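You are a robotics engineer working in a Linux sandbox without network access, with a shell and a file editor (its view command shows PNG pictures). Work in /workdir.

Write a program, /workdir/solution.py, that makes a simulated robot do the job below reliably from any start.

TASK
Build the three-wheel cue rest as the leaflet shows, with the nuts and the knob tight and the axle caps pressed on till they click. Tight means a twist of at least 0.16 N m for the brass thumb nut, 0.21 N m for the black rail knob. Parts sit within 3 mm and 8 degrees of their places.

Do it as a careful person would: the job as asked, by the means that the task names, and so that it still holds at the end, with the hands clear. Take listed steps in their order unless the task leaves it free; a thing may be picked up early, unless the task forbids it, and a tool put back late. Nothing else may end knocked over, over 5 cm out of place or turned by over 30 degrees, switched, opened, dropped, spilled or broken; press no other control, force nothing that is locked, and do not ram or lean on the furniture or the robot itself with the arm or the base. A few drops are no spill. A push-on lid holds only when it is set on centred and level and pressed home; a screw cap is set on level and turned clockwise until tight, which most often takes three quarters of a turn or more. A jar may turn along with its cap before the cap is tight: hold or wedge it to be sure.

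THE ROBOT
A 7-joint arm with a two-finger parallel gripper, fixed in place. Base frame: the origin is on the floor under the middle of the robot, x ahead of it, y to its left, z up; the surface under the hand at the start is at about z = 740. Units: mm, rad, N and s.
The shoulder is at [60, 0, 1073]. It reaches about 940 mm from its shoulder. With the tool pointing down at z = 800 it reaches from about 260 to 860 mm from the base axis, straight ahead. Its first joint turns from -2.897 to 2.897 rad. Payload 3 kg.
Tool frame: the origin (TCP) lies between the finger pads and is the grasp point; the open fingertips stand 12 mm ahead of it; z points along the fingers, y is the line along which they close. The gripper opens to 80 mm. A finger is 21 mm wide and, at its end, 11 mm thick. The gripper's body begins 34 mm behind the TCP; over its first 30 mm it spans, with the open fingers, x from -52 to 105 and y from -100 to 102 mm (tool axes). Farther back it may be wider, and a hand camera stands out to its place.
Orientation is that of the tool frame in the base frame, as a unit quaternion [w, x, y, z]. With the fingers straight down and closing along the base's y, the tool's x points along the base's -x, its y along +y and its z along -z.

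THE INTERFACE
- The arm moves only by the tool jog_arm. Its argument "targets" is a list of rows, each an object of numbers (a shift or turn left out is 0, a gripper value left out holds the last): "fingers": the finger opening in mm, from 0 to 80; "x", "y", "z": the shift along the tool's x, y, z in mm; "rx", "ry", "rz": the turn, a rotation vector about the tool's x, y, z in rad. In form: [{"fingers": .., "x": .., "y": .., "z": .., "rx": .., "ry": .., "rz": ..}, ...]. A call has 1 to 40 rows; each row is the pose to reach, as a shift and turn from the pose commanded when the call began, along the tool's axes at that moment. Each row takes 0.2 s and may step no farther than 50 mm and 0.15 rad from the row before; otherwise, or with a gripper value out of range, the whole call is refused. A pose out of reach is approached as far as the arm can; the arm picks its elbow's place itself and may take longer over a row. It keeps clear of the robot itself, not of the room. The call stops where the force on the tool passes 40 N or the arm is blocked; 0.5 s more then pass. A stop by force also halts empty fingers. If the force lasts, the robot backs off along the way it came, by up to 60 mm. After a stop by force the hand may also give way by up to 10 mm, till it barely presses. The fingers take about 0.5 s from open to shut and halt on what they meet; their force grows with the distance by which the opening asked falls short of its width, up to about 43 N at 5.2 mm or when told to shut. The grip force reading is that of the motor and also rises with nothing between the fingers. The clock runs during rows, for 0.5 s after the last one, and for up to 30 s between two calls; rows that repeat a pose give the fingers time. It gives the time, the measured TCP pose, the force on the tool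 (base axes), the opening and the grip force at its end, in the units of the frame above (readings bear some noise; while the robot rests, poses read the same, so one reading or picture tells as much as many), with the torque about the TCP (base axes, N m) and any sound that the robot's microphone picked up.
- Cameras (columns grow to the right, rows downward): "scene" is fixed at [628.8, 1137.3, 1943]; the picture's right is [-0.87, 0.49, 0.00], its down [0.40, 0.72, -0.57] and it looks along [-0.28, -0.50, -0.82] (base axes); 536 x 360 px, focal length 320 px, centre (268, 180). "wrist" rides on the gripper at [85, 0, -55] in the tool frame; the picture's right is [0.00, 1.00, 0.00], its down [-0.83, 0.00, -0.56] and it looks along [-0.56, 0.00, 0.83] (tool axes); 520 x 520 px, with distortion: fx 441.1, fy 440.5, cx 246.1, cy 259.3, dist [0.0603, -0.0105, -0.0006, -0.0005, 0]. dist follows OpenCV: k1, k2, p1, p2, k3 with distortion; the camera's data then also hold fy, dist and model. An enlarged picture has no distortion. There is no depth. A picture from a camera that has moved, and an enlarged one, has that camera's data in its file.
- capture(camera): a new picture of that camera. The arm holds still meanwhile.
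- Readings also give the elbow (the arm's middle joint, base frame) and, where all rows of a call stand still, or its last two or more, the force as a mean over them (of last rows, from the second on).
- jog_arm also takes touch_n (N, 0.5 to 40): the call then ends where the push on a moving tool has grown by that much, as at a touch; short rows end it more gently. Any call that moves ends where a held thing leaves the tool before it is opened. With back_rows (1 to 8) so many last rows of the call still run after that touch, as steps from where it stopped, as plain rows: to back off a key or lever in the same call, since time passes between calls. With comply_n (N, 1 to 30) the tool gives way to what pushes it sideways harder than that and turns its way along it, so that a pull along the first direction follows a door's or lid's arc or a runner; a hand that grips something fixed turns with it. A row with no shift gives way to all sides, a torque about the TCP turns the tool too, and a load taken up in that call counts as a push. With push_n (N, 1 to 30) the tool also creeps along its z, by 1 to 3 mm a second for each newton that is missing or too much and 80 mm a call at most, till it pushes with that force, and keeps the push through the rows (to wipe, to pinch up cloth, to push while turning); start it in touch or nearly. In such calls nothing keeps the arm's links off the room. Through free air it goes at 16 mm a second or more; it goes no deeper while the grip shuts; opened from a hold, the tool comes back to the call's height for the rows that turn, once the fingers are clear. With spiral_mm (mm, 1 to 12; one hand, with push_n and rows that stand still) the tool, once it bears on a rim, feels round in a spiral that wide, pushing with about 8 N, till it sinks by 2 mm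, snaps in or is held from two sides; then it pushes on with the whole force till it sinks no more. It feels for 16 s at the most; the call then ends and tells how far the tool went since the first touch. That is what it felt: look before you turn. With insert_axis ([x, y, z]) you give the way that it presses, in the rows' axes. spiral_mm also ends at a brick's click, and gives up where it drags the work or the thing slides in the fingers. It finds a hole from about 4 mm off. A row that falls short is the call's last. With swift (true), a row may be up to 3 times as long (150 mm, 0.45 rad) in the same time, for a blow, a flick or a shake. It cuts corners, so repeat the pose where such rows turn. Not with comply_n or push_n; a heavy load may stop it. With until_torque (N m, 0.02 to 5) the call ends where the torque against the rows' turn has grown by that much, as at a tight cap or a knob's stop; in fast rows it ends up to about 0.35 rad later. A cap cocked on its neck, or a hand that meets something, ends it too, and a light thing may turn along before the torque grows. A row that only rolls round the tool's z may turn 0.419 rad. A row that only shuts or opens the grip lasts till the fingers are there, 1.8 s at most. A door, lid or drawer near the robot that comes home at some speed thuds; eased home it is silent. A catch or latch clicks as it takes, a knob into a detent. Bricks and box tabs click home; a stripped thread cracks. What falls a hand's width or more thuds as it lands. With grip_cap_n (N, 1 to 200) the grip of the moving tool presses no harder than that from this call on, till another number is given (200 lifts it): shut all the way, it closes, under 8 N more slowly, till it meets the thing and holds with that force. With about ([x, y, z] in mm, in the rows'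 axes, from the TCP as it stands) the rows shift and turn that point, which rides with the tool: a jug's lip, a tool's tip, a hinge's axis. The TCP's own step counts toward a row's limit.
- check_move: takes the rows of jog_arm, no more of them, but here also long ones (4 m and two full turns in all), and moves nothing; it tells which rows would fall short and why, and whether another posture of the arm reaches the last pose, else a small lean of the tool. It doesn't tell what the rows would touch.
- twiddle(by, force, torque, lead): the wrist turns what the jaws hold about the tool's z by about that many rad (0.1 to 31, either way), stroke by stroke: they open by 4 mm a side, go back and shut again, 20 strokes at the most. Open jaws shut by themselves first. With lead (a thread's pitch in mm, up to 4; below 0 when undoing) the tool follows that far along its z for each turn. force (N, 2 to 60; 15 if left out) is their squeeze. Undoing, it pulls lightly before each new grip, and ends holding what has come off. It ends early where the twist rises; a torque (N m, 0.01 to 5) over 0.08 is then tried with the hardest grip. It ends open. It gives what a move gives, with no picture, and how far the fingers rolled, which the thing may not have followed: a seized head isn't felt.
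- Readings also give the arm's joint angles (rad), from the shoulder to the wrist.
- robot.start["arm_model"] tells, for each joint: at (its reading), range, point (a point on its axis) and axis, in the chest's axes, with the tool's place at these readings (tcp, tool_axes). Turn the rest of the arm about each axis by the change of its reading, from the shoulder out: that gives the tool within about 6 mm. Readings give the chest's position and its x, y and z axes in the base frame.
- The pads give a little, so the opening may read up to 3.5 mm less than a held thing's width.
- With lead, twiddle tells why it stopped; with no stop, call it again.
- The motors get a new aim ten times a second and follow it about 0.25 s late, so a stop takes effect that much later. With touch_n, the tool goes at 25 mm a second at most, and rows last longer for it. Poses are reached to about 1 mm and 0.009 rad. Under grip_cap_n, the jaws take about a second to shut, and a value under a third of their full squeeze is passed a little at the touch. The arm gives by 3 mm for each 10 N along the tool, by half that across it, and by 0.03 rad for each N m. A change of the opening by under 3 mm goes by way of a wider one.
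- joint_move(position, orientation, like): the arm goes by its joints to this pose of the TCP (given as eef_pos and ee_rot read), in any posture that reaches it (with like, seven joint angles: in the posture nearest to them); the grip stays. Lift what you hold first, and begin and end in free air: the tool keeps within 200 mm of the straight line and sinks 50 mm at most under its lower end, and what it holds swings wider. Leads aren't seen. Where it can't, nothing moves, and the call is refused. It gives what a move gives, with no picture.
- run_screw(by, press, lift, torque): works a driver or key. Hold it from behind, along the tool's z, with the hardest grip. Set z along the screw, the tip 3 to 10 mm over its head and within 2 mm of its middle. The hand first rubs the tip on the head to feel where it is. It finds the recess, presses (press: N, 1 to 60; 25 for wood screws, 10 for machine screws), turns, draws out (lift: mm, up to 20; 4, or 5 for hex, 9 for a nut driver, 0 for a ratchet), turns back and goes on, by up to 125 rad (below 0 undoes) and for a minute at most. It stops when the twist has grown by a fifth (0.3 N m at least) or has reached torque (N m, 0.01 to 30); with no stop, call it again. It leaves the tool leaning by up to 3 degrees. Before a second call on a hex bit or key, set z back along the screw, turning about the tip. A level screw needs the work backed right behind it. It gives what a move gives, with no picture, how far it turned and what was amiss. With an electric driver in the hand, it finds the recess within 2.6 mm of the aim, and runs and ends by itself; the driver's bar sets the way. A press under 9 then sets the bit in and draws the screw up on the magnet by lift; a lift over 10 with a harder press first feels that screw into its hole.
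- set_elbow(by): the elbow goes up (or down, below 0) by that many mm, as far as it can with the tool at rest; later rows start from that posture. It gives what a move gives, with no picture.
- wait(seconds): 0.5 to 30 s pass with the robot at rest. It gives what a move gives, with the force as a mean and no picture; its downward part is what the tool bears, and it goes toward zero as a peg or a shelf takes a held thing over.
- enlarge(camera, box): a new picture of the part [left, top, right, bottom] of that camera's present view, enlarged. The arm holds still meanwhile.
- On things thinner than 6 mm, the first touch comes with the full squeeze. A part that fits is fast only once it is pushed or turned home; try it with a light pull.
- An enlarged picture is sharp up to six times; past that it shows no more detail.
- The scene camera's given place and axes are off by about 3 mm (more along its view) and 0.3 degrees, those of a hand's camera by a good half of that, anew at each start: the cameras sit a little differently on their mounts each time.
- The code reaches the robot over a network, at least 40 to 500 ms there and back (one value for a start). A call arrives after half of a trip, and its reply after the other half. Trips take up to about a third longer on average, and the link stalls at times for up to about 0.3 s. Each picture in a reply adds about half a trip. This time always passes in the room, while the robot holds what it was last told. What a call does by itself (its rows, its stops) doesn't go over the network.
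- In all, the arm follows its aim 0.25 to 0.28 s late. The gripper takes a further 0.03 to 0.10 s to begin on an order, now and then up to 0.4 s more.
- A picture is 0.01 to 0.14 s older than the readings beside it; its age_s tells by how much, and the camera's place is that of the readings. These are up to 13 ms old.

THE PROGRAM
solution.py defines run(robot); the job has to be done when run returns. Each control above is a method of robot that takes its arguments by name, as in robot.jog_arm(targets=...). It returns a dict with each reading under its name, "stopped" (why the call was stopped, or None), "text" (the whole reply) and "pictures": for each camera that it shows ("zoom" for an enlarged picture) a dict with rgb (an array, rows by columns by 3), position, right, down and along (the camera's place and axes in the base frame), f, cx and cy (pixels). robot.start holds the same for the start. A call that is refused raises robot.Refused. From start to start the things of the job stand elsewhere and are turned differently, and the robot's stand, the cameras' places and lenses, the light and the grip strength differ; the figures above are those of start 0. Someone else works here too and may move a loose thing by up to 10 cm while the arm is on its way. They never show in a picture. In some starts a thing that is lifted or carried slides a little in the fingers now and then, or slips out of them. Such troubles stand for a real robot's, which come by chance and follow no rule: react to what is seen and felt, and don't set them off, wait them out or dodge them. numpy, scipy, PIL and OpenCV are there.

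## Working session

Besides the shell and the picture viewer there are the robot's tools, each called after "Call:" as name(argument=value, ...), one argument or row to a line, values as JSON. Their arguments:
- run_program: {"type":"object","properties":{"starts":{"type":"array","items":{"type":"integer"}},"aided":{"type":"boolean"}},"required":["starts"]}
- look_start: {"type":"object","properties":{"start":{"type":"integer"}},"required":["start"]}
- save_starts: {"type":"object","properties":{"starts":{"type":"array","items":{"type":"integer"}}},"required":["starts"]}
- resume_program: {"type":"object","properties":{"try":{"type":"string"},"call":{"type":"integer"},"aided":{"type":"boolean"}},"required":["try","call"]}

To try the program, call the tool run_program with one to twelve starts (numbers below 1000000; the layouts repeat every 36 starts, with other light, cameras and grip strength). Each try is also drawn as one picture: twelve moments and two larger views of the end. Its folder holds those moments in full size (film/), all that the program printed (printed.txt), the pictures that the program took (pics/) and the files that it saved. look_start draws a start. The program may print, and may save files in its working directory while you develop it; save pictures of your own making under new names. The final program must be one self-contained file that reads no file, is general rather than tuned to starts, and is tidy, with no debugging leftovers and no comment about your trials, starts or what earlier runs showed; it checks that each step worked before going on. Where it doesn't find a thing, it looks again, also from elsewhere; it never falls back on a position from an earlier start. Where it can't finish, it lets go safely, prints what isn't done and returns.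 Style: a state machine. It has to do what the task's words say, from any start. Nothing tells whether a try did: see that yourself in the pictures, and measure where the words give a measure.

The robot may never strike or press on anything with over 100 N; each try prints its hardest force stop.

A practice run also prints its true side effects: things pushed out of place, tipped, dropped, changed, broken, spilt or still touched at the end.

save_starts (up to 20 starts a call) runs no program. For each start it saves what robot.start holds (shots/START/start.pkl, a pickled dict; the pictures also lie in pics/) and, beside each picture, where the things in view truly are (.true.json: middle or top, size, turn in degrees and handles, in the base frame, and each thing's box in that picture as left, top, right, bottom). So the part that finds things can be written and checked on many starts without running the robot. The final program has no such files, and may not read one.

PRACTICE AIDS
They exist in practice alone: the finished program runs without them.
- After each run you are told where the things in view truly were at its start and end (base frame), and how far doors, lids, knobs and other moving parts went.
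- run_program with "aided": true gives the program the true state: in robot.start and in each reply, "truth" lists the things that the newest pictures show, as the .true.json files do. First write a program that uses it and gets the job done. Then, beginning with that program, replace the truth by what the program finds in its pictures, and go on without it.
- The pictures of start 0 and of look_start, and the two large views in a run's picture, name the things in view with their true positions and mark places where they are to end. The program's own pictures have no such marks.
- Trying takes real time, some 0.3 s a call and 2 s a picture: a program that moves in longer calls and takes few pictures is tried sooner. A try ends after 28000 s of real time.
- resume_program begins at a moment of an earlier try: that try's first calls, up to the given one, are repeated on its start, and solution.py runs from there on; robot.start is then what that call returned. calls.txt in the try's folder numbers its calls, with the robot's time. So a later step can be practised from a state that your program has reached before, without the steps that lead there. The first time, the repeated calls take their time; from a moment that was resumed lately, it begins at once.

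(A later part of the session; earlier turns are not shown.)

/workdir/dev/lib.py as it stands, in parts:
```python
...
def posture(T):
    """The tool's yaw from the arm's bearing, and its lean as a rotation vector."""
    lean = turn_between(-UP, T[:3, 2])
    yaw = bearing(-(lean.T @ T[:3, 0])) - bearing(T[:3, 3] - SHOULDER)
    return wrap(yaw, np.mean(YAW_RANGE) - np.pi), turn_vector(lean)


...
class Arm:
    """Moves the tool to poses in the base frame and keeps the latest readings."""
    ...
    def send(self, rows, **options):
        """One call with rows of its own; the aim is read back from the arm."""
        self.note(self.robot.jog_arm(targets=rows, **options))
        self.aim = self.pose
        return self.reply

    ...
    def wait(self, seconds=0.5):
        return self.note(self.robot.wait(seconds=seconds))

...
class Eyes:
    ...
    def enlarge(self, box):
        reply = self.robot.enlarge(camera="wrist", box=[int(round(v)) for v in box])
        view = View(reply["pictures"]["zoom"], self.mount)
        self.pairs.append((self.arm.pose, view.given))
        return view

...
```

```bash
cd /workdir && cat src/10_geometry.py src/20_shapes.py src/25_models.py
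```

```text
import numpy as np
import cv2
from scipy.spatial.transform import Rotation

UP = np.array([0.0, 0.0, 1.0])


# ---------------------------------------------------------------- geometry

def unit(v):
    v = np.asarray(v, float)
    return v / np.maximum(np.linalg.norm(v, axis=-1, keepdims=True), 1e-12)


def turn(vector):
    return Rotation.from_rotvec(vector).as_matrix()


def turn_vector(R):
    return Rotation.from_matrix(R).as_rotvec()


def turn_between(a, b):
    """The smallest rotation that takes the unit vector a to b."""
    axis = np.cross(a, b)
    if np.linalg.norm(axis) < 1e-9:
        axis = np.cross(a, [1.0, 0.0, 0.0] if abs(a[0]) < 0.9 else [0.0, 1.0, 0.0])
    return turn(unit(axis) * np.arccos(np.clip(np.dot(a, b), -1, 1)))


def pose(R=None, p=(0, 0, 0)):
    T = np.eye(4)
    if R is not None:
        T[:3, :3] = R
    T[:3, 3] = p
    return T


def inverse(T):
    return pose(T[:3, :3].T, -T[:3, :3].T @ T[:3, 3])


def apply(T, points):
    return np.asarray(points, float) @ T[:3, :3].T + T[:3, 3]


def shifted(T, by):
    return pose(T[:3, :3], T[:3, 3] + by)


def nudged(T, step):
    """T after a shift and a turn (six numbers) along its own axes."""
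    return T @ pose(turn(step[3:6]), step[:3])


def wrap(angle, low=-np.pi):
    return (angle - low) % (2 * np.pi) + low


def heading(angle):
    return np.array([np.cos(angle), np.sin(angle), 0.0])


def bearing(v):
    return float(np.arctan2(v[1], v[0]))


def slant(axis):
    """The angle between an axis and the vertical."""
    return float(np.arccos(np.clip(axis[2], -1, 1)))


# ---------------------------------------------------------------- shapes
# A shape is a list of bodies. A body tells which points lie inside it and where an
# eye at a given place sees its edges, as rows of: point, direction, slack (mm).

def straight_edge(a, b, gap, slack=0.0):
    a, b = np.asarray(a, float), np.asarray(b, float)
    count = max(2, int(np.linalg.norm(b - a) / gap))
    s = (np.arange(count)[:, None] + 0.5) / count
    return np.c_[a + (b - a) * s, np.tile(unit(b - a), (count, 1)), np.full(count, slack)]


def round_edge(radius, centre, gap, slack=0.0, arc=(0.0, 2 * np.pi)):
    count = max(3, int(radius * (arc[1] - arc[0]) / gap))
    a = arc[0] + (arc[1] - arc[0]) * (np.arange(count) + 0.5) / count
    out = np.c_[np.cos(a), np.sin(a), 0 * a]
    return np.c_[out * radius + centre, np.cross(UP, out), np.full(count, slack)]


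class Turned:
    """A body of revolution about z. Profile and bore are lists of (radius, z), bottom up;
    rings are its visible circles (radius, z, slack), walls its sides (radius, z, z, slack)."""

    def __init__(self, profile, rings, walls=(), bore=(), at=(0, 0, 0), gap=1.2):
        self.profile, self.bore = np.array(profile, float), np.array(bore, float)
        self.walls, self.at, self.gap = walls, np.array(at, float), gap
        self.rings = np.vstack([round_edge(r, self.at + UP * z, gap, slack) for r, z, slack in rings])

    def inside(self, points, skin):
        q = points - self.at
        r, z = np.hypot(q[..., 0], q[..., 1]), q[..., 2]
        within = (z > self.profile[0, 1] + skin) & (z < self.profile[-1, 1] - skin)
        within &= r < np.interp(z, self.profile[:, 1], self.profile[:, 0]) - skin
        if len(self.bore):
            within &= r > np.interp(z, self.bore[:, 1], self.bore[:, 0]) + skin
        return within

    def edges(self, eye):
        found = [self.rings]
        to_eye = eye - self.at
        distance = np.hypot(to_eye[0], to_eye[1])
        for r, low, high, slack in self.walls:
            if distance > 3 * r:
                for side in (-1, 1):
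                    foot = self.at + r * heading(bearing(to_eye) + side * np.arccos(r / distance))
                    found.append(straight_edge(foot + UP * low, foot + UP * high, self.gap * 0.7, slack))
        return np.vstack(found)

    def surface(self):
        lines = [np.linspace(a, b, 2 + int(np.linalg.norm(b - a) / 1.5))
                 for a, b in zip(self.profile, self.profile[1:])]
        lines += [np.c_[np.linspace(1, r, int(r)), np.full(int(r), z)] for r, z in self.profile[[0, -1]]]
        return np.vstack([round_edge(r, self.at + UP * z, 1.5)[:, :3] for r, z in np.vstack(lines)])


class Block:
    """A box with upright holes, each given as (x, half length, half width, corner radius)."""

    def __init__(self, size, at=(0, 0, 0), holes=(), gap=2.5, slack=0.1, feet=True):
        self.half, self.at, self.holes = np.array(size) / 2, np.array(at, float), holes
        corners = [np.array([x, y, z]) for x in (-1, 1) for y in (-1, 1) for z in (-1, 1)]
        lines = [straight_edge(self.at + a * self.half, self.at + b * self.half, gap, slack)
                 for a in corners for b in corners if (b - a).sum() == 2 and (b >= a).all() and (feet or b[2] > 0)]
        for x, length, width, r in holes:
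            for z in (-self.half[2], self.half[2]):
                for k, (sx, sy) in enumerate(((1, 1), (-1, 1), (-1, -1), (1, -1))):
                    centre = self.at + [x + sx * (length - r), sy * (width - r), z]
                    lines.append(round_edge(r, centre, gap / 2, slack, (k * np.pi / 2, (k + 1) * np.pi / 2)))
                for side in (-width, width) if length > r else ():
                    lines.append(straight_edge(self.at + [x - length + r, side, z],
                                               self.at + [x + length - r, side, z], gap / 2, slack))
        self.lines = np.vstack(lines)

    def inside(self, points, skin):
        q = points - self.at
        within = (np.abs(q) < self.half - skin).all(-1)
        for x, length, width, r in self.holes:
            within &= np.hypot(np.maximum(np.abs(q[..., 0] - x) - length + r, 0),
                               np.maximum(np.abs(q[..., 1]) - width + r, 0)) > r + skin
        return within

    def edges(self, eye):
        return self.lines

    def surface(self):
        grid = np.stack(np.meshgrid(*[np.linspace(-h, h, 2 + int(2 * h / 1.5)) for h in self.half]), -1)
        grid = grid.reshape(-1, 3)
        return self.at + grid[(np.abs(grid) > self.half - 1e-6).any(1)]


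class Shape:
    STEPS = np.array([0.5, 1, 1.6, 2.4, 3.4, 4.6, 6, 8, 10, 13, 16, 20, 25, 31, 38])[:, None, None]

    def __init__(self, *bodies):
        self.bodies = bodies
        self.surface = np.vstack([b.surface() for b in bodies])
        self.radius = np.linalg.norm(self.surface, axis=1).max()

    def inside(self, points, skin=0.0):
        return np.any([b.inside(points, skin) for b in self.bodies], axis=0)

    def edges(self, eye):
        """The edge rows that the shape itself doesn't hide from the eye."""
        rows = np.vstack([b.edges(eye) for b in self.bodies])
        sight = rows[:, :3] + unit(eye - rows[:, :3]) * self.STEPS
        return rows[~self.inside(sight, 0.1).any(0)]


def peg(radius, height, tip, bevel, at, gap=1.0):
    return Turned([(radius, 0), (radius, height - bevel), (tip, height)], [(tip, height, 0.05)],
                  [(radius, 1, height - bevel, 0.1)], at=at, gap=gap)


def holed(radius, z, bevel):
    """The two circles of a hole's bevelled mouth in a face at z."""
    return [(radius + bevel, z, 0.0), (radius, z - np.sign(z) * bevel, 0.0)]


def both_faces(rings):
    return rings + [(r, -z, slack) for r, z, slack in rings]


def bevelled_bore(radius, half, bevel):
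    return [(radius + bevel, -half), (radius, bevel - half), (radius, half - bevel), (radius + bevel, half)]


def hand_nut(radius, flute, collar, shoulder, half, bore):
    """A fluted head on a round collar, with a threaded bore."""
    mean = radius - flute
    rings = [(mean - 0.5, half, flute), (mean, half - 0.7, flute), (mean, shoulder, flute), (collar, 0.1 - half, 0.15)]
    return Shape(Turned([(collar, -half), (collar, shoulder), (mean, shoulder), (mean, half - 0.7), (mean - 0.5, half)],
                        rings + both_faces(holed(bore, half, 0.5)),
                        [(radius - flute / 3, shoulder, half - 0.7, flute * 0.7), (collar, -half, shoulder, 0.05)],
                        bevelled_bore(bore, half, 0.5)))


def cue_rest_frame():
    """Its origin is the middle of the plate's top; x points to the rail block."""
    plate = Turned([(99.8, -12), (99.8, -1), (99, 0)], [(98.9, 0, 0.3), (99.6, -1, 0.3), (26.6, 0, 0.2)],
                   bore=[(26.2, -12), (26.2, -1), (26.6, 0)], gap=4)
    block = Block((32.1, 109.5, 26), (RAIL[0], 0, RAIL[2] - 13), slack=0.25, feet=False)
    studs = [peg(2.95, STUD_LENGTH, 1.96, 1, STUD_RADIUS * heading(a)) for a in SPOKES]
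    pins = [peg(3.05, 7.5, 1.6, 1.3, RAIL + [0, y, 0]) for y in (-38, 38)]
    return Shape(plate, block, peg(3.95, STUD_LENGTH, 2.9, 1, RAIL), *studs, *pins)


TABLE, BOARD, PLATE = 740.0, 749.0, 761.0       # heights of the tops
SPOKES = (np.pi / 3, -np.pi / 3, np.pi)
STUD_RADIUS, STUD_LENGTH = 80.0, 23.0
RAIL = np.array([111.0, 0.0, 14.1])             # the foot of the rail stud
SLOT_X, AXLE_X, AXLE_LENGTH = 21.8, -29.1, 25.0

FRAME = cue_rest_frame()
SHAPES = {
    "arm": Shape(Block((79.8, 19.7, 10), holes=[(SLOT_X, 5.8, 3.7, 2.6)]),
                 peg(3.97, AXLE_LENGTH, 2.8, 1.2, (AXLE_X, 0, 5))),
    "bar": Shape(Block((99.7, 21.8, 10), holes=[(x, r, r, r) for x, r in ((-38, 3.85), (0, 4.85), (38, 3.85))])),
    "washer": Shape(Turned([(9.95, -1), (9.95, 1)], both_faces([(9.85, 0.95, 0.1)] + holed(3.4, 1, 0.3)),
                           bore=bevelled_bore(3.4, 1, 0.3))),
    "spacer": Shape(Turned([(7.5, -4), (7.5, 4)], both_faces([(7.35, 3.95, 0.1)] + holed(4.4, 4, 0.5)),
                           [(7.5, -3.7, 3.7, 0.0)], bevelled_bore(4.4, 4, 0.5), gap=1.0)),
    "wheel": Shape(Turned([(11.5, -5), (13, -3.5), (13, 3.5), (11.5, 5)],
                          both_faces([(13, 3.5, 0.0), (11.5, 5, 0.0), (8.5, 5, 0.05)] + holed(4.4, 5, 0.6)),
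                          [(13, -3.5, 3.5, 0.0)], bevelled_bore(4.4, 5, 0.6))),
    "cap": Shape(Turned([(7.5, -5.5), (7.5, 4), (6.8, 4.8), (2, 5.5)],
                        [(7.4, -5.45, 0.1), (6.8, 4.8, 0.1), (4.2, -5.5, 0.2)], [(7.5, -5.3, 4, 0.0)],
                        [(4.2, -5.5), (4.2, 2), (-1, 2.1)], gap=0.8)),
    "nut": hand_nut(13.0, 0.3, 8.05, -1.2, 7.5, 3.4),
    "knob": hand_nut(17.0, 0.8, 8.9, -2.3, 9.5, 4.4),
}
```

```bash
cd /workdir && cat src/30_view.py src/50_arm.py src/55_eyes.py; cat dev/build.py dev/common.py
```

```text
# ---------------------------------------------------------------- pictures and edge fitting

class Mount:
    """The hand camera's place on the tool: as the robot gives it, and the error in that."""

    def __init__(self, given):
        self.given, self.error, self.scale = given, np.eye(4), 1.0

    @property
    def true(self):
        return self.given @ self.error


def camera_pose(picture):
    axes = np.array([picture["right"], picture["down"], picture["along"]], float).T
    return pose(Rotation.from_matrix(axes).as_matrix(), picture["position"])


class View:
    """A picture without distortion, with its camera and its edges."""

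    def __init__(self, picture, mount):
        self.rgb, self.mount = np.asarray(picture["rgb"]), mount
        self.given = camera_pose(picture)
        self.focal, self.centre = picture["f"], np.array([picture["cx"], picture["cy"]], float)
        self.size = np.array(self.rgb.shape[1::-1])
        smooth = cv2.GaussianBlur(np.log(self.rgb.astype(np.float32) + 20), (0, 0), 1.1)
        gx, gy = (cv2.Sobel(smooth, cv2.CV_32F, *d, scale=1 / 8) for d in ((1, 0), (0, 1)))
        self.tensor = np.dstack([(a * b).mean(2) for a, b in ((gx, gx), (gx, gy), (gy, gy))])
        self.faint = 0.008 + 2 * float(np.sqrt(np.median(self.tensor[..., 0] + self.tensor[..., 2])))

    @property
    def camera(self):
        return self.given @ self.mount.error

    @property
    def tool(self):
        return self.given @ inverse(self.mount.given)

    @property
    def f(self):
        return self.focal * self.mount.scale

    def project(self, points):
        q = apply(inverse(self.camera), points)
        return q[..., :2] / np.maximum(q[..., 2:], 1.0) * self.f + self.centre

    def rays(self, pixels):
        q = (np.asarray(pixels, float) - self.centre) / self.f
        return unit(np.concatenate([q, np.ones_like(q[..., :1])], -1)) @ self.camera[:3, :3].T

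    def on_plane(self, pixels, z):
        eye, d = self.camera[:3, 3], self.rays(pixels)
        return eye + d * ((z - eye[2]) / np.minimum(d[..., 2:], -1e-3))

    def shows(self, pixels, border=2):
        return ((pixels > border) & (pixels < self.size - 1 - border)).all(-1)

    def strength(self, pixels, normals):
        """How clear an edge (0 to 1) with these normals lies at rows of pixels."""
        J = cv2.remap(self.tensor, pixels.astype(np.float32), None, cv2.INTER_LINEAR)
        nx, ny = normals[:, :1], normals[:, 1:]
        across = J[..., 0] * nx * nx + 2 * J[..., 1] * nx * ny + J[..., 2] * ny * ny
        e = np.sqrt(np.maximum(across - 3 * (J[..., 0] + J[..., 2] - across), 0))
        return e / (e + self.faint)


class Outline:
    """The visible edge points of a shape at a pose, as one view shows them."""

    def __init__(self, view, shape, T, hidden=None):
        self.view = view
        in_camera = inverse(view.camera) @ T
        rows = shape.edges(inverse(in_camera)[:3, 3])
        q = apply(in_camera, rows[:, :3])
        along = rows[:, 3:6] @ in_camera[:3, :3].T
        flat = q[:, :2] / q[:, 2:]
        run = along[:, :2] - flat * along[:, 2:]
        pixels = flat * view.f + view.centre
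        keep = view.shows(pixels) & (np.linalg.norm(run, axis=1) > 0.25)
        if hidden:
            keep &= ~hidden(view, apply(T, rows[:, :3]))
        self.local, self.slack, self.q, self.pixels = rows[keep, :3], rows[keep, 6], q[keep], pixels[keep]
        self.length = np.minimum(np.linalg.norm(run[keep], axis=1), 1)
        self.normals = unit(run[keep, ::-1] * [-1, 1])
        self.outward = (self.normals * flat[keep]).sum(1)
        self.planes = np.c_[self.normals, -self.outward]
        self.pixel = self.q[:, 2] / view.f
        planes = self.planes @ in_camera[:3, :3]
        self.jacobian = np.c_[planes, np.cross(self.local, planes)]

    def match(self, reach):
        """For each point: how far off (mm) the likeliest edge lies, its trust and the spread."""
        spread = np.sqrt(reach ** 2 + self.slack ** 2 + (0.6 * self.pixel) ** 2)
        if not len(spread):
            return spread, spread, spread
        half = int(2.5 * (spread / self.pixel).max()) + 2
        steps = np.arange(-half, half + 1.0)
        e = self.view.strength(self.pixels[:, None] + self.normals[:, None] * steps[:, None], self.normals)
        before, here, after = e[:, :-2], e[:, 1:-1], e[:, 2:]
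        off = (steps[1:-1] + 0.5 * (after - before) / np.maximum(2 * here - before - after, 1e-6))
        off *= self.pixel[:, None]
        trust = ((here > before) & (here >= after)) * here ** 2 * np.exp(-0.5 * (off / spread[:, None]) ** 2)
        best = np.arange(len(e)), trust.argmax(1)
        return np.where(trust[best] > 0, off[best], 0.0), trust[best], spread


def normal_equations(jacobian, off, trust, spread):
    weight = trust / spread ** 2
    return jacobian.T @ (jacobian * weight[:, None]), jacobian.T @ (weight * off)


def fit(shape, T, views, reaches, hidden=None, prior=None):
    """Draws the shape's pose onto the edges in the views. A prior is a function of the pose
    that gives further equations (jacobian, misses), each scaled to a spread of one."""
    for reach in reaches:
        A, b = np.diag([1, 1, 1, 100, 100, 100]) / (2 * reach + 0.5) ** 2, np.zeros(6)
        for view in views:
            outline = Outline(view, shape, T, hidden)
            dA, db = normal_equations(outline.jacobian, *outline.match(reach))
            A, b = A + dA / 4, b + db / 4
        if prior:
            jacobian, misses = prior(T)
            A, b = A + jacobian.T @ jacobian, b + jacobian.T @ misses
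        T = nudged(T, np.linalg.solve(A, b))
    return T


def agreement(shape, T, views, hidden=None, reach=0.15):
    """The share of the shape's edges that each view bears out."""
    shares = []
    for view in views:
        outline = Outline(view, shape, T, hidden)
        shares.append((outline.match(reach)[1] * outline.length).sum() / (outline.length.sum() + 8))
    return np.array(shares)


def calibrate(mount, shape, T, views, reaches):
    """Fits the shape's pose together with the error of the camera's mount and lens."""
    stiffness = 1 / np.r_[[1.5] * 3, [0.004] * 3, 0.002] ** 2
    for reach in reaches:
        A = np.diag(np.r_[np.full(6, 1e-2), stiffness])
        b = -np.r_[np.zeros(6), stiffness * np.r_[mount.error[:3, 3], turn_vector(mount.error[:3, :3]),
                                                  mount.scale - 1]]
        for view in views:
            o = Outline(view, shape, T)
            jacobian = np.c_[o.jacobian, -o.planes, -np.cross(o.q, o.planes), o.outward * o.q[:, 2]]
            dA, db = normal_equations(jacobian, *o.match(reach))
            A, b = A + dA / 4, b + db / 4
        step = np.linalg.solve(A, b)
        T, mount.error = nudged(T, step[:6]), nudged(mount.error, step[6:12])
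        mount.scale += step[12]
    return T


# ---------------------------------------------------------------- the arm

SHOULDER = np.array([60.0, 0.0, 1073.0])
FINGERS_DOWN = np.diag([-1.0, 1.0, -1.0])
YAW_RANGE = (-1.85, 3.4)        # the tool's yaw from the arm's own bearing
ROW_KEYS = ("x", "y", "z", "rx", "ry", "rz")


def tool_axes(yaw, pitch=0.0):
    """Fingers down, the camera looking along yaw; a pitch above 0 steepens its view."""
    return turn(UP * yaw) @ FINGERS_DOWN @ turn([0.0, pitch, 0.0])


def posture(T):
    """The tool's yaw from the arm's bearing, and its lean as a rotation vector."""
    lean = turn_between(-UP, T[:3, 2])
    yaw = bearing(-(lean.T @ T[:3, 0])) - bearing(T[:3, 3] - SHOULDER)
    return wrap(yaw, np.mean(YAW_RANGE) - np.pi), turn_vector(lean)


def between(A, B, step):
    """Poses from A to B, turning the way round that the wrist allows."""
    (yaw_a, lean_a), (yaw_b, lean_b) = posture(A), posture(B)
    yaw_a += bearing(A[:3, 3] - SHOULDER)
    yaw_b += bearing(B[:3, 3] - SHOULDER)
    angle = abs(yaw_b - yaw_a) + np.linalg.norm(lean_b - lean_a)
    count = int(max(np.linalg.norm(B[:3, 3] - A[:3, 3]) / step, angle / 0.14)) + 1
    return [pose(turn(lean_a + (lean_b - lean_a) * s) @ tool_axes(yaw_a + (yaw_b - yaw_a) * s),
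                 A[:3, 3] + (B[:3, 3] - A[:3, 3]) * s) for s in np.arange(1, count + 1) / count]


def row(origin, T):
    D = inverse(origin) @ T
    return dict(zip(ROW_KEYS, map(float, np.r_[D[:3, 3], turn_vector(D[:3, :3])])))


class Arm:
    """Moves the tool to poses in the base frame and keeps the latest readings."""

    def __init__(self, robot):
        self.robot = robot
        self.note(robot.start)
        self.aim = self.pose

    def note(self, reply):
        w, x, y, z = reply["ee_rot"]
        self.pose = pose(Rotation.from_quat([x, y, z, w]).as_matrix(), reply["eef_pos"])
        self.force = np.array(reply["wrist_force"], float)
        self.opening = reply["grip_width"]
        self.reply = reply
        return reply

    def send(self, rows, **options):
        """One call with rows of its own; the aim is read back from the arm."""
        self.note(self.robot.jog_arm(targets=rows, **options))
        self.aim = self.pose
        return self.reply

    def follow(self, poses, **options):
        """Goes through the poses; false if the arm stopped before the last."""
        while poses:
            rows = [row(self.aim, T) for T in poses[:40]]
            far = [np.linalg.norm([r["rx"], r["ry"], r["rz"]]) > 2.8 for r in rows]
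            count = far.index(True) if any(far) else len(rows)
            goal, poses = poses[count - 1], poses[count:]
            self.send(rows[:count], **options)
            miss = inverse(goal) @ self.pose
            if (self.reply["stopped"] or np.linalg.norm(miss[:3, 3]) > 4
                    or np.linalg.norm(turn_vector(miss[:3, :3])) > 0.04):
                return False
            self.aim = goal
        return True

    def move(self, *goals, step=45.0, **options):
        poses = [self.aim]
        for goal in goals:
            poses += between(poses[-1], goal, step)
        return self.follow(poses[1:] + poses[-1:], **options)

    def can_move(self, *goals):
        poses = [self.aim]
        for goal in goals:
            poses += between(poses[-1], goal, 300.0)[::-1][::6][::-1]
        reply = self.robot.check_move(targets=[row(self.aim, T) for T in poses[1:]])
        return "would fall short" not in reply

    def wait(self, seconds=0.5):
        return self.note(self.robot.wait(seconds=seconds))

    def fingers(self, opening, **options):
        aim = self.aim
        self.send([{"fingers": float(np.clip(opening, 0, 80))}], **options)
        self.aim = aim
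        return self.opening


# ---------------------------------------------------------------- the hand camera

FINGER_TIP, FINGER_HALF, FINGER_THICK = 12.0, 10.5, 11.0


def behind_fingers(opening):
    """A test for the points that the fingers hide in a view."""
    def hidden(view, points):
        eye = view.mount.true[:3, 3]
        way = apply(inverse(view.tool), points) - eye
        way[np.abs(way) < 1e-9] = 1e-9
        result = np.zeros(len(way), bool)
        for side in (-1, 1):
            a = (np.array([-FINGER_HALF - 0.5, side * (opening / 2 + 0.4), -60]) - eye) / way
            b = (np.array([FINGER_HALF + 0.5, side * (opening / 2 + 16), FINGER_TIP + 0.5]) - eye) / way
            result |= np.minimum(a, b).max(1) < np.minimum(np.maximum(a, b).min(1), 1)
        return result
    return hidden


class Eyes:
    """Aims the hand camera and takes its pictures."""

    def __init__(self, robot, arm):
        self.robot, self.arm = robot, arm
        picture = robot.start["pictures"]["wrist"]
        self.mount = Mount(inverse(arm.pose) @ camera_pose(picture))
        self.f, self.centre = picture["f"], np.array([picture["cx"], picture["cy"]])
        self.size = np.array(np.shape(picture["rgb"])[1::-1])
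        self.pairs = []

    def station(self, target, distance, yaw, pitch=0.0, steeper=0.0):
        """The tool pose that shows the target, `steeper` rad above the picture's middle."""
        R, camera = tool_axes(yaw, pitch), self.mount.true
        sight = turn([0, steeper, 0]) @ camera[:3, 2]
        return pose(R, target - R @ (camera[:3, 3] + sight * distance))

    def whole(self):
        return self.enlarge([0, 0, *self.size])

    def close_up(self, target, radius):
        q = apply(inverse(self.arm.pose @ self.mount.true), target)
        half = np.clip(radius * self.f * np.linalg.norm(q) / q[2] ** 2, 35, self.size.min() / 2)
        middle = np.clip(self.centre + self.f * q[:2] / q[2], half, self.size - half)
        return self.enlarge([*(middle - half), *(middle + half)])

    def enlarge(self, box):
        reply = self.robot.enlarge(camera="wrist", box=[int(round(v)) for v in box])
        view = View(reply["pictures"]["zoom"], self.mount)
        self.pairs.append((self.arm.pose, view.given))
        return view

    def refine_mount(self):
        """Averages the camera's given place over the pictures so far, apart from an offset
        between the two readings that is fixed in the room."""
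        A = np.vstack([np.c_[tool[:3, :3], np.eye(3)] for tool, _ in self.pairs] + [np.c_[np.zeros((3, 3)), np.eye(3)]])
        b = np.concatenate([camera[:3, 3] - tool[:3, 3] for tool, camera in self.pairs] + [np.zeros(3)])
        turns = Rotation.from_matrix([tool[:3, :3].T @ camera[:3, :3] for tool, camera in self.pairs])
        self.mount.given = pose(turns.mean().as_matrix(), np.linalg.lstsq(A, b, rcond=None)[0][:3])


import sys,glob
s=''.join(open(f).read() for f in sorted(glob.glob('/workdir/src/*.py')))
open('/workdir/dev/lib.py','w').write(s)
for t in sys.argv[1:]: s+='\n'+open(t).read()
open('/workdir/solution.py','w').write(s.rstrip()+'\n')
import sys,pickle,json,glob,time
sys.path.insert(0,'/workdir/dev')
from lib import *
np.set_printoptions(precision=3,suppress=True,linewidth=170)
def draw(view,shape,T,hidden=None,im=None,reach=.15):
    if im is None: im=np.clip(view.rgb[...,::-1]*1.4,0,255).astype(np.uint8).copy()
    o=Outline(view,shape,T,hidden); off,tr,sp=o.match(reach)
    for (u,v),t in zip(o.pixels,tr): cv2.circle(im,(int(u*16+.5),int(v*16+.5)),20,(0,255,0) if t>.3 else (0,0,255),-1,cv2.LINE_AA,4)
    return im
def sheet(ims,cols,path,size=None):
    if size: ims=[cv2.resize(i,(size,size),interpolation=cv2.INTER_AREA) for i in ims]
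    ims=list(ims)
    while len(ims)%cols: ims.append(ims[0]*0)
    cv2.imwrite(path,np.vstack([np.hstack(ims[i:i+cols]) for i in range(0,len(ims),cols)]))
```

Call:
resume_program(
  try="008_start18",
  call=123,
  aided=true,
)

```text
start 18: the program ran to its end; ended at 283 s after 44 calls; force stops 0; side effects: none; picture: runs/009_start18/film.png
truly, at the start (base frame, mm): blue slide arm middle [472.0, 430.0, 766.0], turned 88.0 degrees; white nylon spacer middle [440.0, -212.0, 744.0], turned -25.0 degrees; blue slide arm middle [447.0, 533.0, 766.0], turned -14.0 degrees; white nylon spacer middle [492.0, -83.0, 753.0], turned -99.0 degrees; orange rest wheel middle [666.0, 80.0, 754.0], turned -180.0 degrees; blue slide arm middle [704.0, 443.0, 763.0], turned 21.0 degrees; white nylon spacer middle [460.0, 64.0, 753.0], turned -112.0 degrees; orange rest wheel middle [567.0, -197.0, 745.0], turned -46.0 degrees; rail clamp bar middle [649.0, 355.0, 754.0], turned -47.0 degrees; brass thumb nut middle [507.0, -234.0, 748.0], turned 5.0 degrees; brass thumb nut middle [619.0, -91.0, 756.0], turned -95.0 degrees; black axle cap middle [689.0, -83.0, 745.0], turned 177.0 degrees; black axle cap middle [589.0, -155.0, 754.0], turned -123.0 degrees; black rail knob middle [668.0, -4.0, 758.0], turned 28.0 degrees; cue rest frame middle [526.0, 190.0, 773.0], turned -90.0 degrees; cue rest board middle [533.0, 190.0, 750.0], turned -90.0 degrees
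truly, at the end (base frame, mm): blue slide arm middle [452.0, 189.0, 778.0], turned 180.0 degrees; blue slide arm middle [447.0, 533.0, 766.0], turned -14.0 degrees; wide steel washer middle [430.0, 189.0, 772.0], turned -126.0 degrees; blue slide arm middle [705.0, 443.0, 763.0], turned 21.0 degrees; rail clamp bar middle [649.0, 355.0, 754.0], turned -47.0 degrees; brass thumb nut middle [430.0, 189.0, 780.0], turned -104.0 degrees; cue rest frame middle [525.0, 189.0, 773.0], turned -90.0 degrees; cue rest board middle [533.0, 190.0, 750.0], turned -90.0 degrees; cue rest leaflet middle [828.0, 140.0, 873.0], turned -86.0 degrees
```

```bash
cd /workdir && cat dev/e_phys.py; ls runs
```

```text
import pickle
LOG=open('log.txt','w')
np.set_printoptions(precision=2,suppress=True,linewidth=170)
def log(*a): print(*a,file=LOG,flush=True)
def extra(o):
    std=('clock','eef_pos','ee_rot','joint angles','elbow','joints allow','chest')
    return ' | '.join(l for l in o['text'].split('\n') if not l.startswith(std))
N=[0]
def save(name,view,shape=None,T=None,hidden=None):
    im=np.clip(view.rgb[...,::-1]*1.4,0,255).astype(np.uint8).copy()
    if shape is not None:
        o=Outline(view,shape,T,hidden); off,tr,sp=o.match(.15)
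        for (u,v),t in zip(o.pixels,tr): cv2.circle(im,(int(u*16+.5),int(v*16+.5)),20,(0,255,0) if t>.3 else (0,0,255),-1,cv2.LINE_AA,4)
    N[0]+=1; cv2.imwrite(f'd{N[0]:03d}_{name}.jpg',im)
def run(robot):
    a=Arm(robot); e=Eyes(robot,a)
    def go(T,rest=3):
        hi=max(a.aim[2,3],T[2,3],850)
        a.move(shifted(a.aim,UP*(hi-a.aim[2,3])),shifted(T,UP*(hi-T[2,3])),*[T]*rest)
    F=pose(None,[511,189.5,761]); vs=[]
    for y,p,d in ((0,.5,330),(1.5,0,330),(3,0,330),(-1.4,-.2,330)):
        go(e.station([525,190,765],d,y,p)); vs.append(e.close_up([525,190,765],135))
    F=calibrate(e.mount,FRAME,F,vs,[2,1.5,1,1,.7,.5,.5,.3,.3])
    for y,p,d,s in ((0,.4,130,.2),(0,-.2,130,-.2),(1.5,0,120,-.3),(-1.5,0,150,.3),(3,0,120,-.3)):
        t=apply(F,[-80,0,15]); go(e.station(t,d,y,p,s)); vs.append(e.close_up(t,22))
    e.refine_mount()
    F=calibrate(e.mount,FRAME,F,vs,[.7,.5,.5,.3,.3,.2,.15,.1,.1])
    log(F[:3,3],turn_vector(F[:3,:3])*1000,e.mount.given[:3,3],e.mount.error[:3,3],e.mount.scale)
    store={}
    def locate(k,p,yaw=0):
        S=SHAPES[k]; T=pose(turn(UP*np.radians(yaw)),p); vs=[]; az=bearing(np.array(p)-SHOULDER)
        for y,st in ((az,.35),(az+1.3,-.1)):
            go(e.station(p,190,y,0,st)); vs.append(e.close_up(p,S.radius+5))
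        T=fit(S,T,vs,[1,1,.7,.5,.5,.3,.3,.2,.1]); log(k,'at',T[:3,3],T[:3,2],agreement(S,T,vs)); save(k,vs[1],S,T)
        return pose(turn_between(T[:3,2],UP)@T[:3,:3],T[:3,3])
    def settle(T,tol=.35):
        for i in range(6):
            v=e.close_up(apply(a.pose,[0,0,10]),25); err=T[:3,3]-v.tool[:3,3]
            log('   settle',err,'tcp',T[:3,3]-a.pose[:3,3])
            if np.linalg.norm(err[:2])<tol: break
            a.follow([shifted(a.aim,err)]*3)
        return v
    def pick(k,T,G,w,cap=200):
        a.fingers(w+12); go(shifted(G,UP*25)); a.move(G,G,G,touch_n=5); v=settle(G,.6)
        a.fingers(0,grip_cap_n=cap); log(k,'grip',extra(a.reply))
        H=inverse(v.tool)@T; H[1,3]=0
        a.move(shifted(a.aim,UP*40),shifted(a.aim,UP*40)); log('  lifted',extra(a.reply))
        return H
    def inhand(k,H):
        S=SHAPES[k]; v=e.close_up(apply(a.pose@H,[0,0,0]),S.radius+6); hid=behind_fingers(max(a.opening,0)+1)
        T=fit(S,v.tool@H,[v],[1,.7,.5,.5,.3,.3,.2,.15,.1,.1],hid); H2=inverse(v.tool)@T
        log('  inhand',H[:3,3],'->',H2[:3,3],H2[:3,2]*57.3,agreement(S,T,[v],hid)); save(k+'_hand',v,S,T,hid)
        store.setdefault(k,[]).append((v.rgb,v.given,v.focal,v.centre,H,a.opening))
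        return H2
    def put(k,H,seat,rise,yaw,extra_depth=1.5,touch=4):
        # seat: part pose when seated; tool stays vertical
        R=tool_axes(yaw); 
        def tool(H,dz): return pose(R,seat[:3,3]+UP*dz-R@H[:3,3])
        go(tool(H,rise+12)); H=inhand(k,H)
        a.move(tool(H,rise+1.5),tool(H,rise+1.5),tool(H,rise+1.5)); v=settle(tool(H,rise+1.5)); save(k+'_hover',v)
        g=shifted(a.aim,-UP*(rise+1.5+extra_depth)); a.move(g,step=2,touch_n=touch)
        log('  down: above seat',(a.pose@H)[:3,3]-seat[:3,3],extra(a.reply)); save(k+'_down',e.close_up(apply(a.pose,[0,0,12]),30))
        return H
    def release(w):
        a.fingers(w+7); a.move(shifted(a.aim,UP*40))
    def rnd(k,p,w,tipz,yaw=None,cap=200):
        T=locate(k,p); y=bearing(T[:3,3]-SHOULDER) if yaw is None else yaw
        return pick(k,T,pose(tool_axes(y),T[:3,3]+UP*(tipz+12)),w,cap)
    def twid(pitch,torque):
        for i in range(6):
            t=a.reply['clock']; o=a.note(robot.twiddle(by=31,force=15,torque=torque,lead=pitch)); a.aim=a.pose
            log('  twiddle',round(o['clock']-t),a.pose[:3,3],posture(a.pose)[0],extra(o)); save('twid',e.close_up(apply(a.pose,[0,0,12]),30))
            if o['stopped'] or 'twist' in o['text']: break
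    T=locate('arm',[471,429.3,754],88)
    H=pick('arm',T,pose(tool_axes(bearing(-T[:3,0])),apply(T,[-12,0,-3+12])),20)
    seat=F@pose(turn(UP*np.pi),[-58.2,0,5]); put('arm',H,seat,23,bearing(-seat[:3,0])); release(20)
    A=locate('arm',seat[:3,3],180); log('arm vs seat',A[:3,3]-seat[:3,3])
    H=rnd('washer',[505,349.5,758],20,-2.5); put('washer',H,F@pose(None,[-80,0,11]),13,0,-3); release(20)
    H=rnd('nut',[619,-91.5,756.8],26,-2); put('nut',H,F@pose(None,[-80,0,19.5]),11,0); twid(1.0,.2); release(26)
    locate('nut',apply(F,[-80,0,19.5]))
    A=locate('arm',seat[:3,3],180); log('arm vs seat',A[:3,3]-seat[:3,3]); ax=apply(A,[AXLE_X,0,5])
    H=rnd('spacer',[492,-83.5,753.3],15,-2); put('spacer',H,pose(None,ax+UP*4),25,0); release(15)
    H=rnd('wheel',[566.5,-197.2,745.5],26,-3); put('wheel',H,pose(None,ax+UP*13),17,0); release(26)
    H=rnd('cap',[688.5,-83.5,746],15,-1.5,yaw=-.2); put('cap',H,pose(None,ax+UP*23.5),7,0)
    for f in (6,10,15,20,28):
        a.send([{'z':0}]*8,push_n=f); log('  push',f,(a.pose@H)[:3,3]-ax,extra(a.reply))
        if 'click' in a.reply['text']: break
    release(15); locate('cap',ax+UP*23.5)
    T=locate('bar',[648.6,354.2,754],-47)
    H=pick('bar',T,pose(tool_axes(bearing(T[:3,0])),apply(T,[0,0,-3+12])),22)
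    put('bar',H,F@pose(None,RAIL+UP*5),23,np.pi/2); release(22)
    H=rnd('knob',[667.4,-4.8,759],34,-2); put('knob',H,F@pose(None,RAIL+UP*19.5),13,0); twid(1.25,.26); release(34)
    locate('knob',apply(F,RAIL+UP*19.5))
    pickle.dump((store,e.mount.given,e.mount.error,e.mount.scale),open('hand.pkl','wb'))
    go(e.station([525,190,765],330,0,.1)); save('end',e.close_up([525,190,765],135))
002_start1
003_start18
004_start18
005_start18
006_start0
006_start18
006_start5
006_start7
007_start18
008_start18
009_start18
```

```bash
cd /workdir && cat runs/009_start18/log.txt | cut -c1-330; cat runs/009_start18/printed.txt | tail; ls runs/009_start18/pics
```

```text
137 [431.  189.7 798.8] 1.93 times; it has an f, cx and cy of its own
141 push [431.  189.8 798.8] clock: 196.9 | wrist_force: [-1.3, -1.3, 5.9] | moment: [0.04, -0.02, 0.04] | grip_width: 24.2 | gripper_force: 26.0 | joints allow a turn about the tool's z of: [2.443, -4.887]
144 fwd [430.5 189.1 798.5] -1.69 clock: 198.2 | wrist_force: [0.4, -3.8, 7.5] | moment: [-0.06, 0.01, 0.0] | grip_width: 24.2 | gripper_force: 26.8 | joints allow a turn about the tool's z of: [1.222, -6.109]
146 open 199.8
148 back [430.3 189.4 796.3] 3.21 clock: 203.0 | wrist_force: [-0.8, 0.4, 0.3] | moment: [-0.01, 0.02, 0.01] | grip_width: 33.3 | gripper_force: 0.0 | joints allow a turn about the tool's z of: [6.109, -1.222]
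149 shut clock: 204.1 | wrist_force: [0.2, 0.8, 0.5] | moment: [0.01, 0.01, 0.03] | grip_width: 24.8 | gripper_force: 26.1 | joints allow a turn about the tool's z of: [6.109, -1.222]
159 fwd [430.4 188.8 795.8] -1.7 clock: 208.2 | wrist_force: [1.4, 0.4, -0.6] | moment: [0.01, 0.0, -0.02] | grip_width: 24.3 | gripper_force: 26.2 | joints allow a turn about the tool's z of: [1.222, -6.109]
161 open 210.5
162 back [431.3 189.1 796. ] 3.21 clock: 213.6 | wrist_force: [-0.2, 0.0, 0.0] | moment: [0.02, -0.01, 0.0] | grip_width: 33.4 | gripper_force: 0.0 | joints allow a turn about the tool's z of: [6.109, -1.222]
164 shut clock: 214.8 | wrist_force: [-0.4, 0.3, 0.4] | moment: [-0.03, -0.02, -0.02] | grip_width: 25.0 | gripper_force: 26.3 | joints allow a turn about the tool's z of: [6.109, -1.222]
171 fwd [430.4 189.5 795.6] -1.71 clock: 218.1 | wrist_force: [-4.2, -0.3, 3.0] | moment: [-0.02, -0.02, 0.0] | grip_width: 25.0 | gripper_force: 25.7 | joints allow a turn about the tool's z of: [1.222, -6.109]
173 open 219.7
175 back [430.7 190.  795.1] 3.22 clock: 222.9 | wrist_force: [0.0, -0.7, 0.0] | moment: [0.02, -0.01, -0.01] | grip_width: 33.1 | gripper_force: 0.1 | joints allow a turn about the tool's z of: [6.109, -1.222]
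176 shut clock: 224.0 | wrist_force: [-0.5, 1.0, -1.0] | moment: [0.05, 0.01, 0.01] | grip_width: 24.5 | gripper_force: 26.8 | joints allow a turn about the tool's z of: [6.109, -1.222]
185 fwd [430.3 188.9 794.2] -1.7 clock: 227.2 | wrist_force: [-4.0, -2.1, 0.1] | moment: [0.01, 0.01, -0.01] | grip_width: 24.9 | gripper_force: 26.3 | joints allow a turn about the tool's z of: [1.222, -6.109]
186 open 228.3
187 back [430.5 189.1 794.9] 3.21 clock: 231.6 | wrist_force: [0.1, -0.1, 0.1] | moment: [0.05, 0.03, -0.02] | grip_width: 32.6 | gripper_force: 0.1 | joints allow a turn about the tool's z of: [6.109, -1.222]
189 shut clock: 232.7 | wrist_force: [0.8, 0.1, -0.1] | moment: [-0.02, 0.02, 0.0] | grip_width: 24.8 | gripper_force: 25.7 | joints allow a turn about the tool's z of: [6.109, -1.222]
197 fwd [430.4 189.4 793.9] -1.71 clock: 236.1 | wrist_force: [-3.2, -1.3, 3.4] | moment: [-0.05, 0.04, 0.01] | grip_width: 24.3 | gripper_force: 26.3 | joints allow a turn about the tool's z of: [1.222, -6.109]
199 open 238.0
201 back [430.9 189.7 793.4] 3.22 clock: 241.2 | wrist_force: [0.1, 0.0, 0.0] | moment: [0.01, 0.01, -0.04] | grip_width: 33.5 | gripper_force: 0.1 | joints allow a turn about the tool's z of: [6.109, -1.222]
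203 shut clock: 242.4 | wrist_force: [0.3, -0.5, 0.7] | moment: [-0.01, -0.01, 0.03] | grip_width: 25.2 | gripper_force: 26.0 | joints allow a turn about the tool's z of: [6.109, -1.222]
211 fwd [430.7 189.7 792.6] -1.7 clock: 245.6 | wrist_force: [-7.5, -3.6, 7.6] | moment: [-0.03, 0.06, -0.03] | grip_width: 25.2 | gripper_force: 25.9 | joints allow a turn about the tool's z of: [1.222, -6.109]
213 open 246.7
214 back [431.1 189.  792.8] 3.22 clock: 249.9 | wrist_force: [0.4, -0.2, 0.1] | moment: [0.01, -0.02, 0.01] | grip_width: 32.8 | gripper_force: 0.0 | joints allow a turn about the tool's z of: [6.109, -1.222]
216 shut clock: 251.2 | wrist_force: [1.0, -1.1, -0.1] | moment: [0.01, -0.01, 0.03] | grip_width: 24.7 | gripper_force: 25.7 | joints allow a turn about the tool's z of: [6.109, -1.222]
225 fwd [430.4 189.2 792.1] -1.69 clock: 254.4 | wrist_force: [-0.3, -0.2, 0.0] | moment: [0.0, -0.08, -0.03] | grip_width: 24.3 | gripper_force: 26.0 | joints allow a turn about the tool's z of: [1.222, -6.109]
227 open 255.5
230 back [430.4 189.5 791.7] 3.21 clock: 258.7 | wrist_force: [-0.5, -0.5, 0.4] | moment: [0.03, 0.0, 0.0] | grip_width: 32.5 | gripper_force: 0.1 | joints allow a turn about the tool's z of: [6.109, -1.222]
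232 shut clock: 259.8 | wrist_force: [0.0, -0.6, 0.2] | moment: [0.04, 0.01, -0.03] | grip_width: 24.7 | gripper_force: 25.9 | joints allow a turn about the tool's z of: [6.109, -1.222]
242 fwd [430.3 189.7 791.4] -1.7 clock: 263.0 | wrist_force: [-0.5, -0.7, -0.2] | moment: [-0.06, 0.04, 0.0] | grip_width: 24.5 | gripper_force: 25.8 | joints allow a turn about the tool's z of: [1.222, -6.109]
244 open 264.1
245 back [430.2 190.  791.7] 3.21 clock: 267.3 | wrist_force: [-0.4, -1.1, 0.2] | moment: [0.04, -0.01, 0.01] | grip_width: 33.4 | gripper_force: 0.0 | joints allow a turn about the tool's z of: [6.109, -1.222]
247 shut clock: 268.4 | wrist_force: [-0.1, -0.4, -0.6] | moment: [-0.01, -0.01, -0.02] | grip_width: 24.8 | gripper_force: 25.4 | joints allow a turn about the tool's z of: [6.109, -1.222]
254 fwd [430.2 189.  791.2] 0.88 clock: 270.6 | wrist_force: [0.7, 1.6, -1.1] | moment: [-0.05, 0.02, 0.03] | grip_width: 24.4 | gripper_force: 26.2 | joints allow a turn about the tool's z of: [3.84, -3.665] | stopped in row 7: the torque grew by the amount asked; the commanded p
257   more [430.2 189.3 791.2] 0.779 clock: 272.0 | wrist_force: [1.2, -1.7, 1.2] | moment: [-0.03, 0.0, 0.01] | grip_width: 24.4 | gripper_force: 26.7 | joints allow a turn about the tool's z of: [3.665, -3.665]
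260   more [430.3 189.3 791.2] 0.68 clock: 273.3 | wrist_force: [-2.4, -1.5, 1.3] | moment: [0.01, -0.02, 0.12] | grip_width: 24.4 | gripper_force: 26.0 | joints allow a turn about the tool's z of: [3.491, -3.84]
264   more [430.4 189.4 791.2] 0.583 clock: 274.7 | wrist_force: [0.8, -1.7, -0.3] | moment: [0.01, 0.05, 0.05] | grip_width: 24.4 | gripper_force: 25.7 | joints allow a turn about the tool's z of: [3.491, -3.84]
267   more [430.5 189.4 791.2] 0.483 clock: 276.0 | wrist_force: [-2.1, -1.7, 0.2] | moment: [-0.03, 0.0, 0.16] | grip_width: 24.4 | gripper_force: 26.0 | joints allow a turn about the tool's z of: [3.316, -4.014]
270   more [430.6 189.5 791.2] 0.379 clock: 277.4 | wrist_force: [-0.5, -0.9, -0.4] | moment: [-0.04, -0.05, 0.2] | grip_width: 24.4 | gripper_force: 25.8 | joints allow a turn about the tool's z of: [3.316, -4.014]
274   more [430.4 189.2 791.2] 0.286 clock: 278.7 | wrist_force: [0.5, -0.8, -0.6] | moment: [-0.03, -0.01, 0.24] | grip_width: 24.6 | gripper_force: 26.1 | joints allow a turn about the tool's z of: [3.142, -4.189]
278   more [430.6 189.3 791.2] 0.183 clock: 280.1 | wrist_force: [0.1, -1.2, -0.1] | moment: [-0.04, -0.02, 0.18] | grip_width: 24.6 | gripper_force: 26.2 | joints allow a turn about the tool's z of: [3.142, -4.363]
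282   more [430.7 189.3 791.2] 0.081 clock: 281.4 | wrist_force: [-0.4, 0.0, 0.0] | moment: [0.03, 0.04, 0.0] | grip_width: 24.7 | gripper_force: 25.3 | joints allow a turn about the tool's z of: [2.967, -4.363]
149_zoom.json
149_zoom.png
199_zoom.json
199_zoom.png
```

```bash
cd /workdir && tail -14 runs/009_start18/calls.txt | cut -c1-300; grep -c heard runs/009_start18/log.txt; ls runs/009_start18; grep -n "twiddle" runs/008_start18/log.txt | cut -c1-420
```

```text
154 264.1 s jog_arm
155 267.3 s jog_arm
156 268.4 s jog_arm
157 270.6 s jog_arm
158 272.0 s jog_arm
159 273.3 s jog_arm
160 274.7 s jog_arm
161 276.0 s jog_arm
162 277.4 s jog_arm
163 278.7 s jog_arm
164 280.1 s jog_arm
165 281.4 s jog_arm
166 282.6 s jog_arm
167 282.9 s enlarge
0
calls.txt
film
film.png
log.txt
pics
printed.txt
solution.py
46:  twiddle 62 [429.1 187.5 793.9] 3.6954791316435798 wrist_force: [-0.1, -0.6, 0.9] | mean force: [0.11, 0.11, -0.26] | moment: [-0.02, -0.04, 0.0] | grip_width: 38.5 | gripper_force: 0.0 | fingers rolled: 17.802 | strokes: 7
47:  twiddle 61 [429.5 187.8 790.7] 3.6836186146560226 wrist_force: [-0.6, -0.4, -0.5] | mean force: [0.12, 0.03, 0.2] | moment: [0.0, 0.02, -0.02] | grip_width: 38.5 | gripper_force: 0.0 | fingers rolled: 15.708 | strokes: 6
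48:  twiddle 70 [427.8 185.4 790.6] 3.4308704702989776 wrist_force: [-0.1, 0.0, 0.0] | mean force: [-0.32, 0.0, 0.04] | moment: [-0.02, 0.04, -0.01] | grip_width: 38.8 | gripper_force: 0.1 | fingers rolled: 15.708 | strokes: 7
49:  twiddle 58 [429.  187.1 790.2] -0.16001614081669402 wrist_force: [-0.4, 0.2, -1.2] | mean force: [0.01, 0.18, 0.03] | moment: [-0.01, 0.03, 0.03] | grip_width: 39.5 | gripper_force: 0.0 | fingers rolled: 7.714 | strokes: 6 | stopped: the twist at the wrist rose to the torque asked for
119:  twiddle 63 [620.5 191.7 819.6] 3.591630430697545 wrist_force: [0.1, -0.2, -0.3] | mean force: [0.74, -0.35, -0.24] | moment: [-0.03, -0.01, 0.0] | grip_width: 50.2 | gripper_force: 0.1 | fingers rolled: 14.172 | strokes: 7
120:  twiddle 78 [619.6 190.8 815.7] -1.1315562837539817 wrist_force: [-0.5, -0.1, 0.7] | mean force: [0.07, 0.32, 0.27] | moment: [0.03, -0.03, -0.03] | grip_width: 49.5 | gripper_force: 0.0 | fingers rolled: 15.045 | strokes: 7
121:  twiddle 71 [619.8 189.5 813.2] 0.21837898020785618 wrist_force: [0.0, 0.1, 0.6] | mean force: [-0.18, 0.18, -0.06] | moment: [0.02, 0.02, 0.0] | grip_width: 50.3 | gripper_force: 0.1 | fingers rolled: 13.84 | strokes: 7 | stopped: the twist at the wrist rose to the torque asked for
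```

View /workdir/runs/009_start18/pics/199_zoom.png

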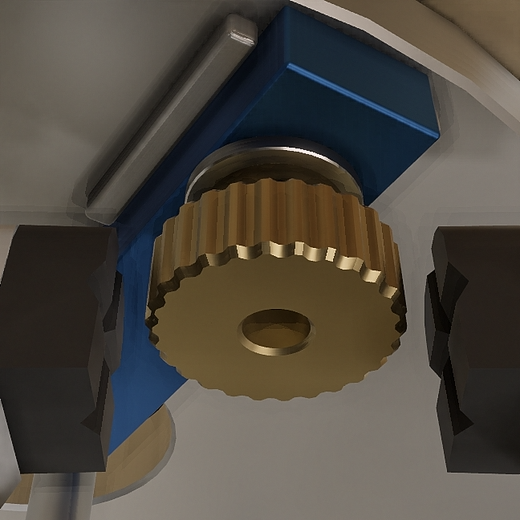

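```bash
cd /workdir && cat > dev/e_screw2.py <<'E'
import time
LOG=open('log.txt','w')
np.set_printoptions(precision=2,suppress=True,linewidth=170)
t0=time.time()
def log(*a): print(round(time.time()-t0),*a,file=LOG,flush=True)
def odd(o): return [l for l in o['text'].split('\n') if 'heard' in l or 'stopped' in l]
def run(robot):
    a=Arm(robot)
    log(a.reply['text'])
    for k in range(16):
        o=a.send([{'rz':.05},{'rz':.1},{'rz':.1}]); ms=[o['moment'][2]]; s=odd(o)
        for j in range(3): o=a.wait(.5); ms.append(o['moment'][2]); s+=odd(o)
        log(round(posture(a.pose)[0],3),ms,round(np.mean(ms),3),o['grip_width'],s)
        robot.enlarge(camera='wrist',box=[106,240,386,520])
    log(o['text'])
    a.send([{'fingers':33}]); a.send([{'fingers':0}])
    for k in range(8):
        o=a.send([{'rz':.05},{'rz':.1},{'rz':.1}]); ms=[o['moment'][2]]; s=odd(o)
        for j in range(3): o=a.wait(.5); ms.append(o['moment'][2]); s+=odd(o)
        log('again',round(posture(a.pose)[0],3),ms,round(np.mean(ms),3),o['grip_width'],s)
        robot.enlarge(camera='wrist',box=[106,240,386,520])
E
python3 dev/build.py dev/e_screw2.py
```

```text
(no output)
```

Call:
resume_program(
  try="009_start18",
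  call=157,
  aided=true,
)

```text
start 18: the program ran to its end; ended at 405 s after 122 calls; force stops 0; side effects: cr nut1 is still touched; picture: runs/010_start18/film.png
truly, at the start (base frame, mm): blue slide arm middle [472.0, 430.0, 766.0], turned 88.0 degrees; white nylon spacer middle [440.0, -212.0, 744.0], turned -25.0 degrees; blue slide arm middle [447.0, 533.0, 766.0], turned -14.0 degrees; white nylon spacer middle [492.0, -83.0, 753.0], turned -99.0 degrees; orange rest wheel middle [666.0, 80.0, 754.0], turned -180.0 degrees; blue slide arm middle [704.0, 443.0, 763.0], turned 21.0 degrees; white nylon spacer middle [460.0, 64.0, 753.0], turned -112.0 degrees; orange rest wheel middle [567.0, -197.0, 745.0], turned -46.0 degrees; rail clamp bar middle [649.0, 355.0, 754.0], turned -47.0 degrees; brass thumb nut middle [507.0, -234.0, 748.0], turned 5.0 degrees; brass thumb nut middle [619.0, -91.0, 756.0], turned -95.0 degrees; black axle cap middle [689.0, -83.0, 745.0], turned 177.0 degrees; black axle cap middle [589.0, -155.0, 754.0], turned -123.0 degrees; black rail knob middle [668.0, -4.0, 758.0], turned 28.0 degrees; cue rest frame middle [526.0, 190.0, 773.0], turned -90.0 degrees; cue rest board middle [533.0, 190.0, 750.0], turned -90.0 degrees
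truly, at the end (base frame, mm): blue slide arm middle [453.0, 190.0, 778.0], turned 179.0 degrees; blue slide arm middle [447.0, 533.0, 766.0], turned -14.0 degrees; wide steel washer middle [431.0, 190.0, 772.0], turned -127.0 degrees; blue slide arm middle [705.0, 443.0, 763.0], turned 21.0 degrees; white nylon spacer middle [460.0, 64.0, 753.0], turned -112.0 degrees; rail clamp bar middle [649.0, 355.0, 754.0], turned -47.0 degrees; black axle cap middle [403.0, 59.0, 754.0], turned 3.0 degrees; brass thumb nut middle [431.0, 190.0, 780.0], turned -106.0 degrees; cue rest frame middle [526.0, 189.0, 773.0], turned -90.0 degrees; cue rest board middle [533.0, 190.0, 750.0], turned -90.0 degrees; cue rest leaflet middle [828.0, 140.0, 873.0], turned -86.0 degrees
```

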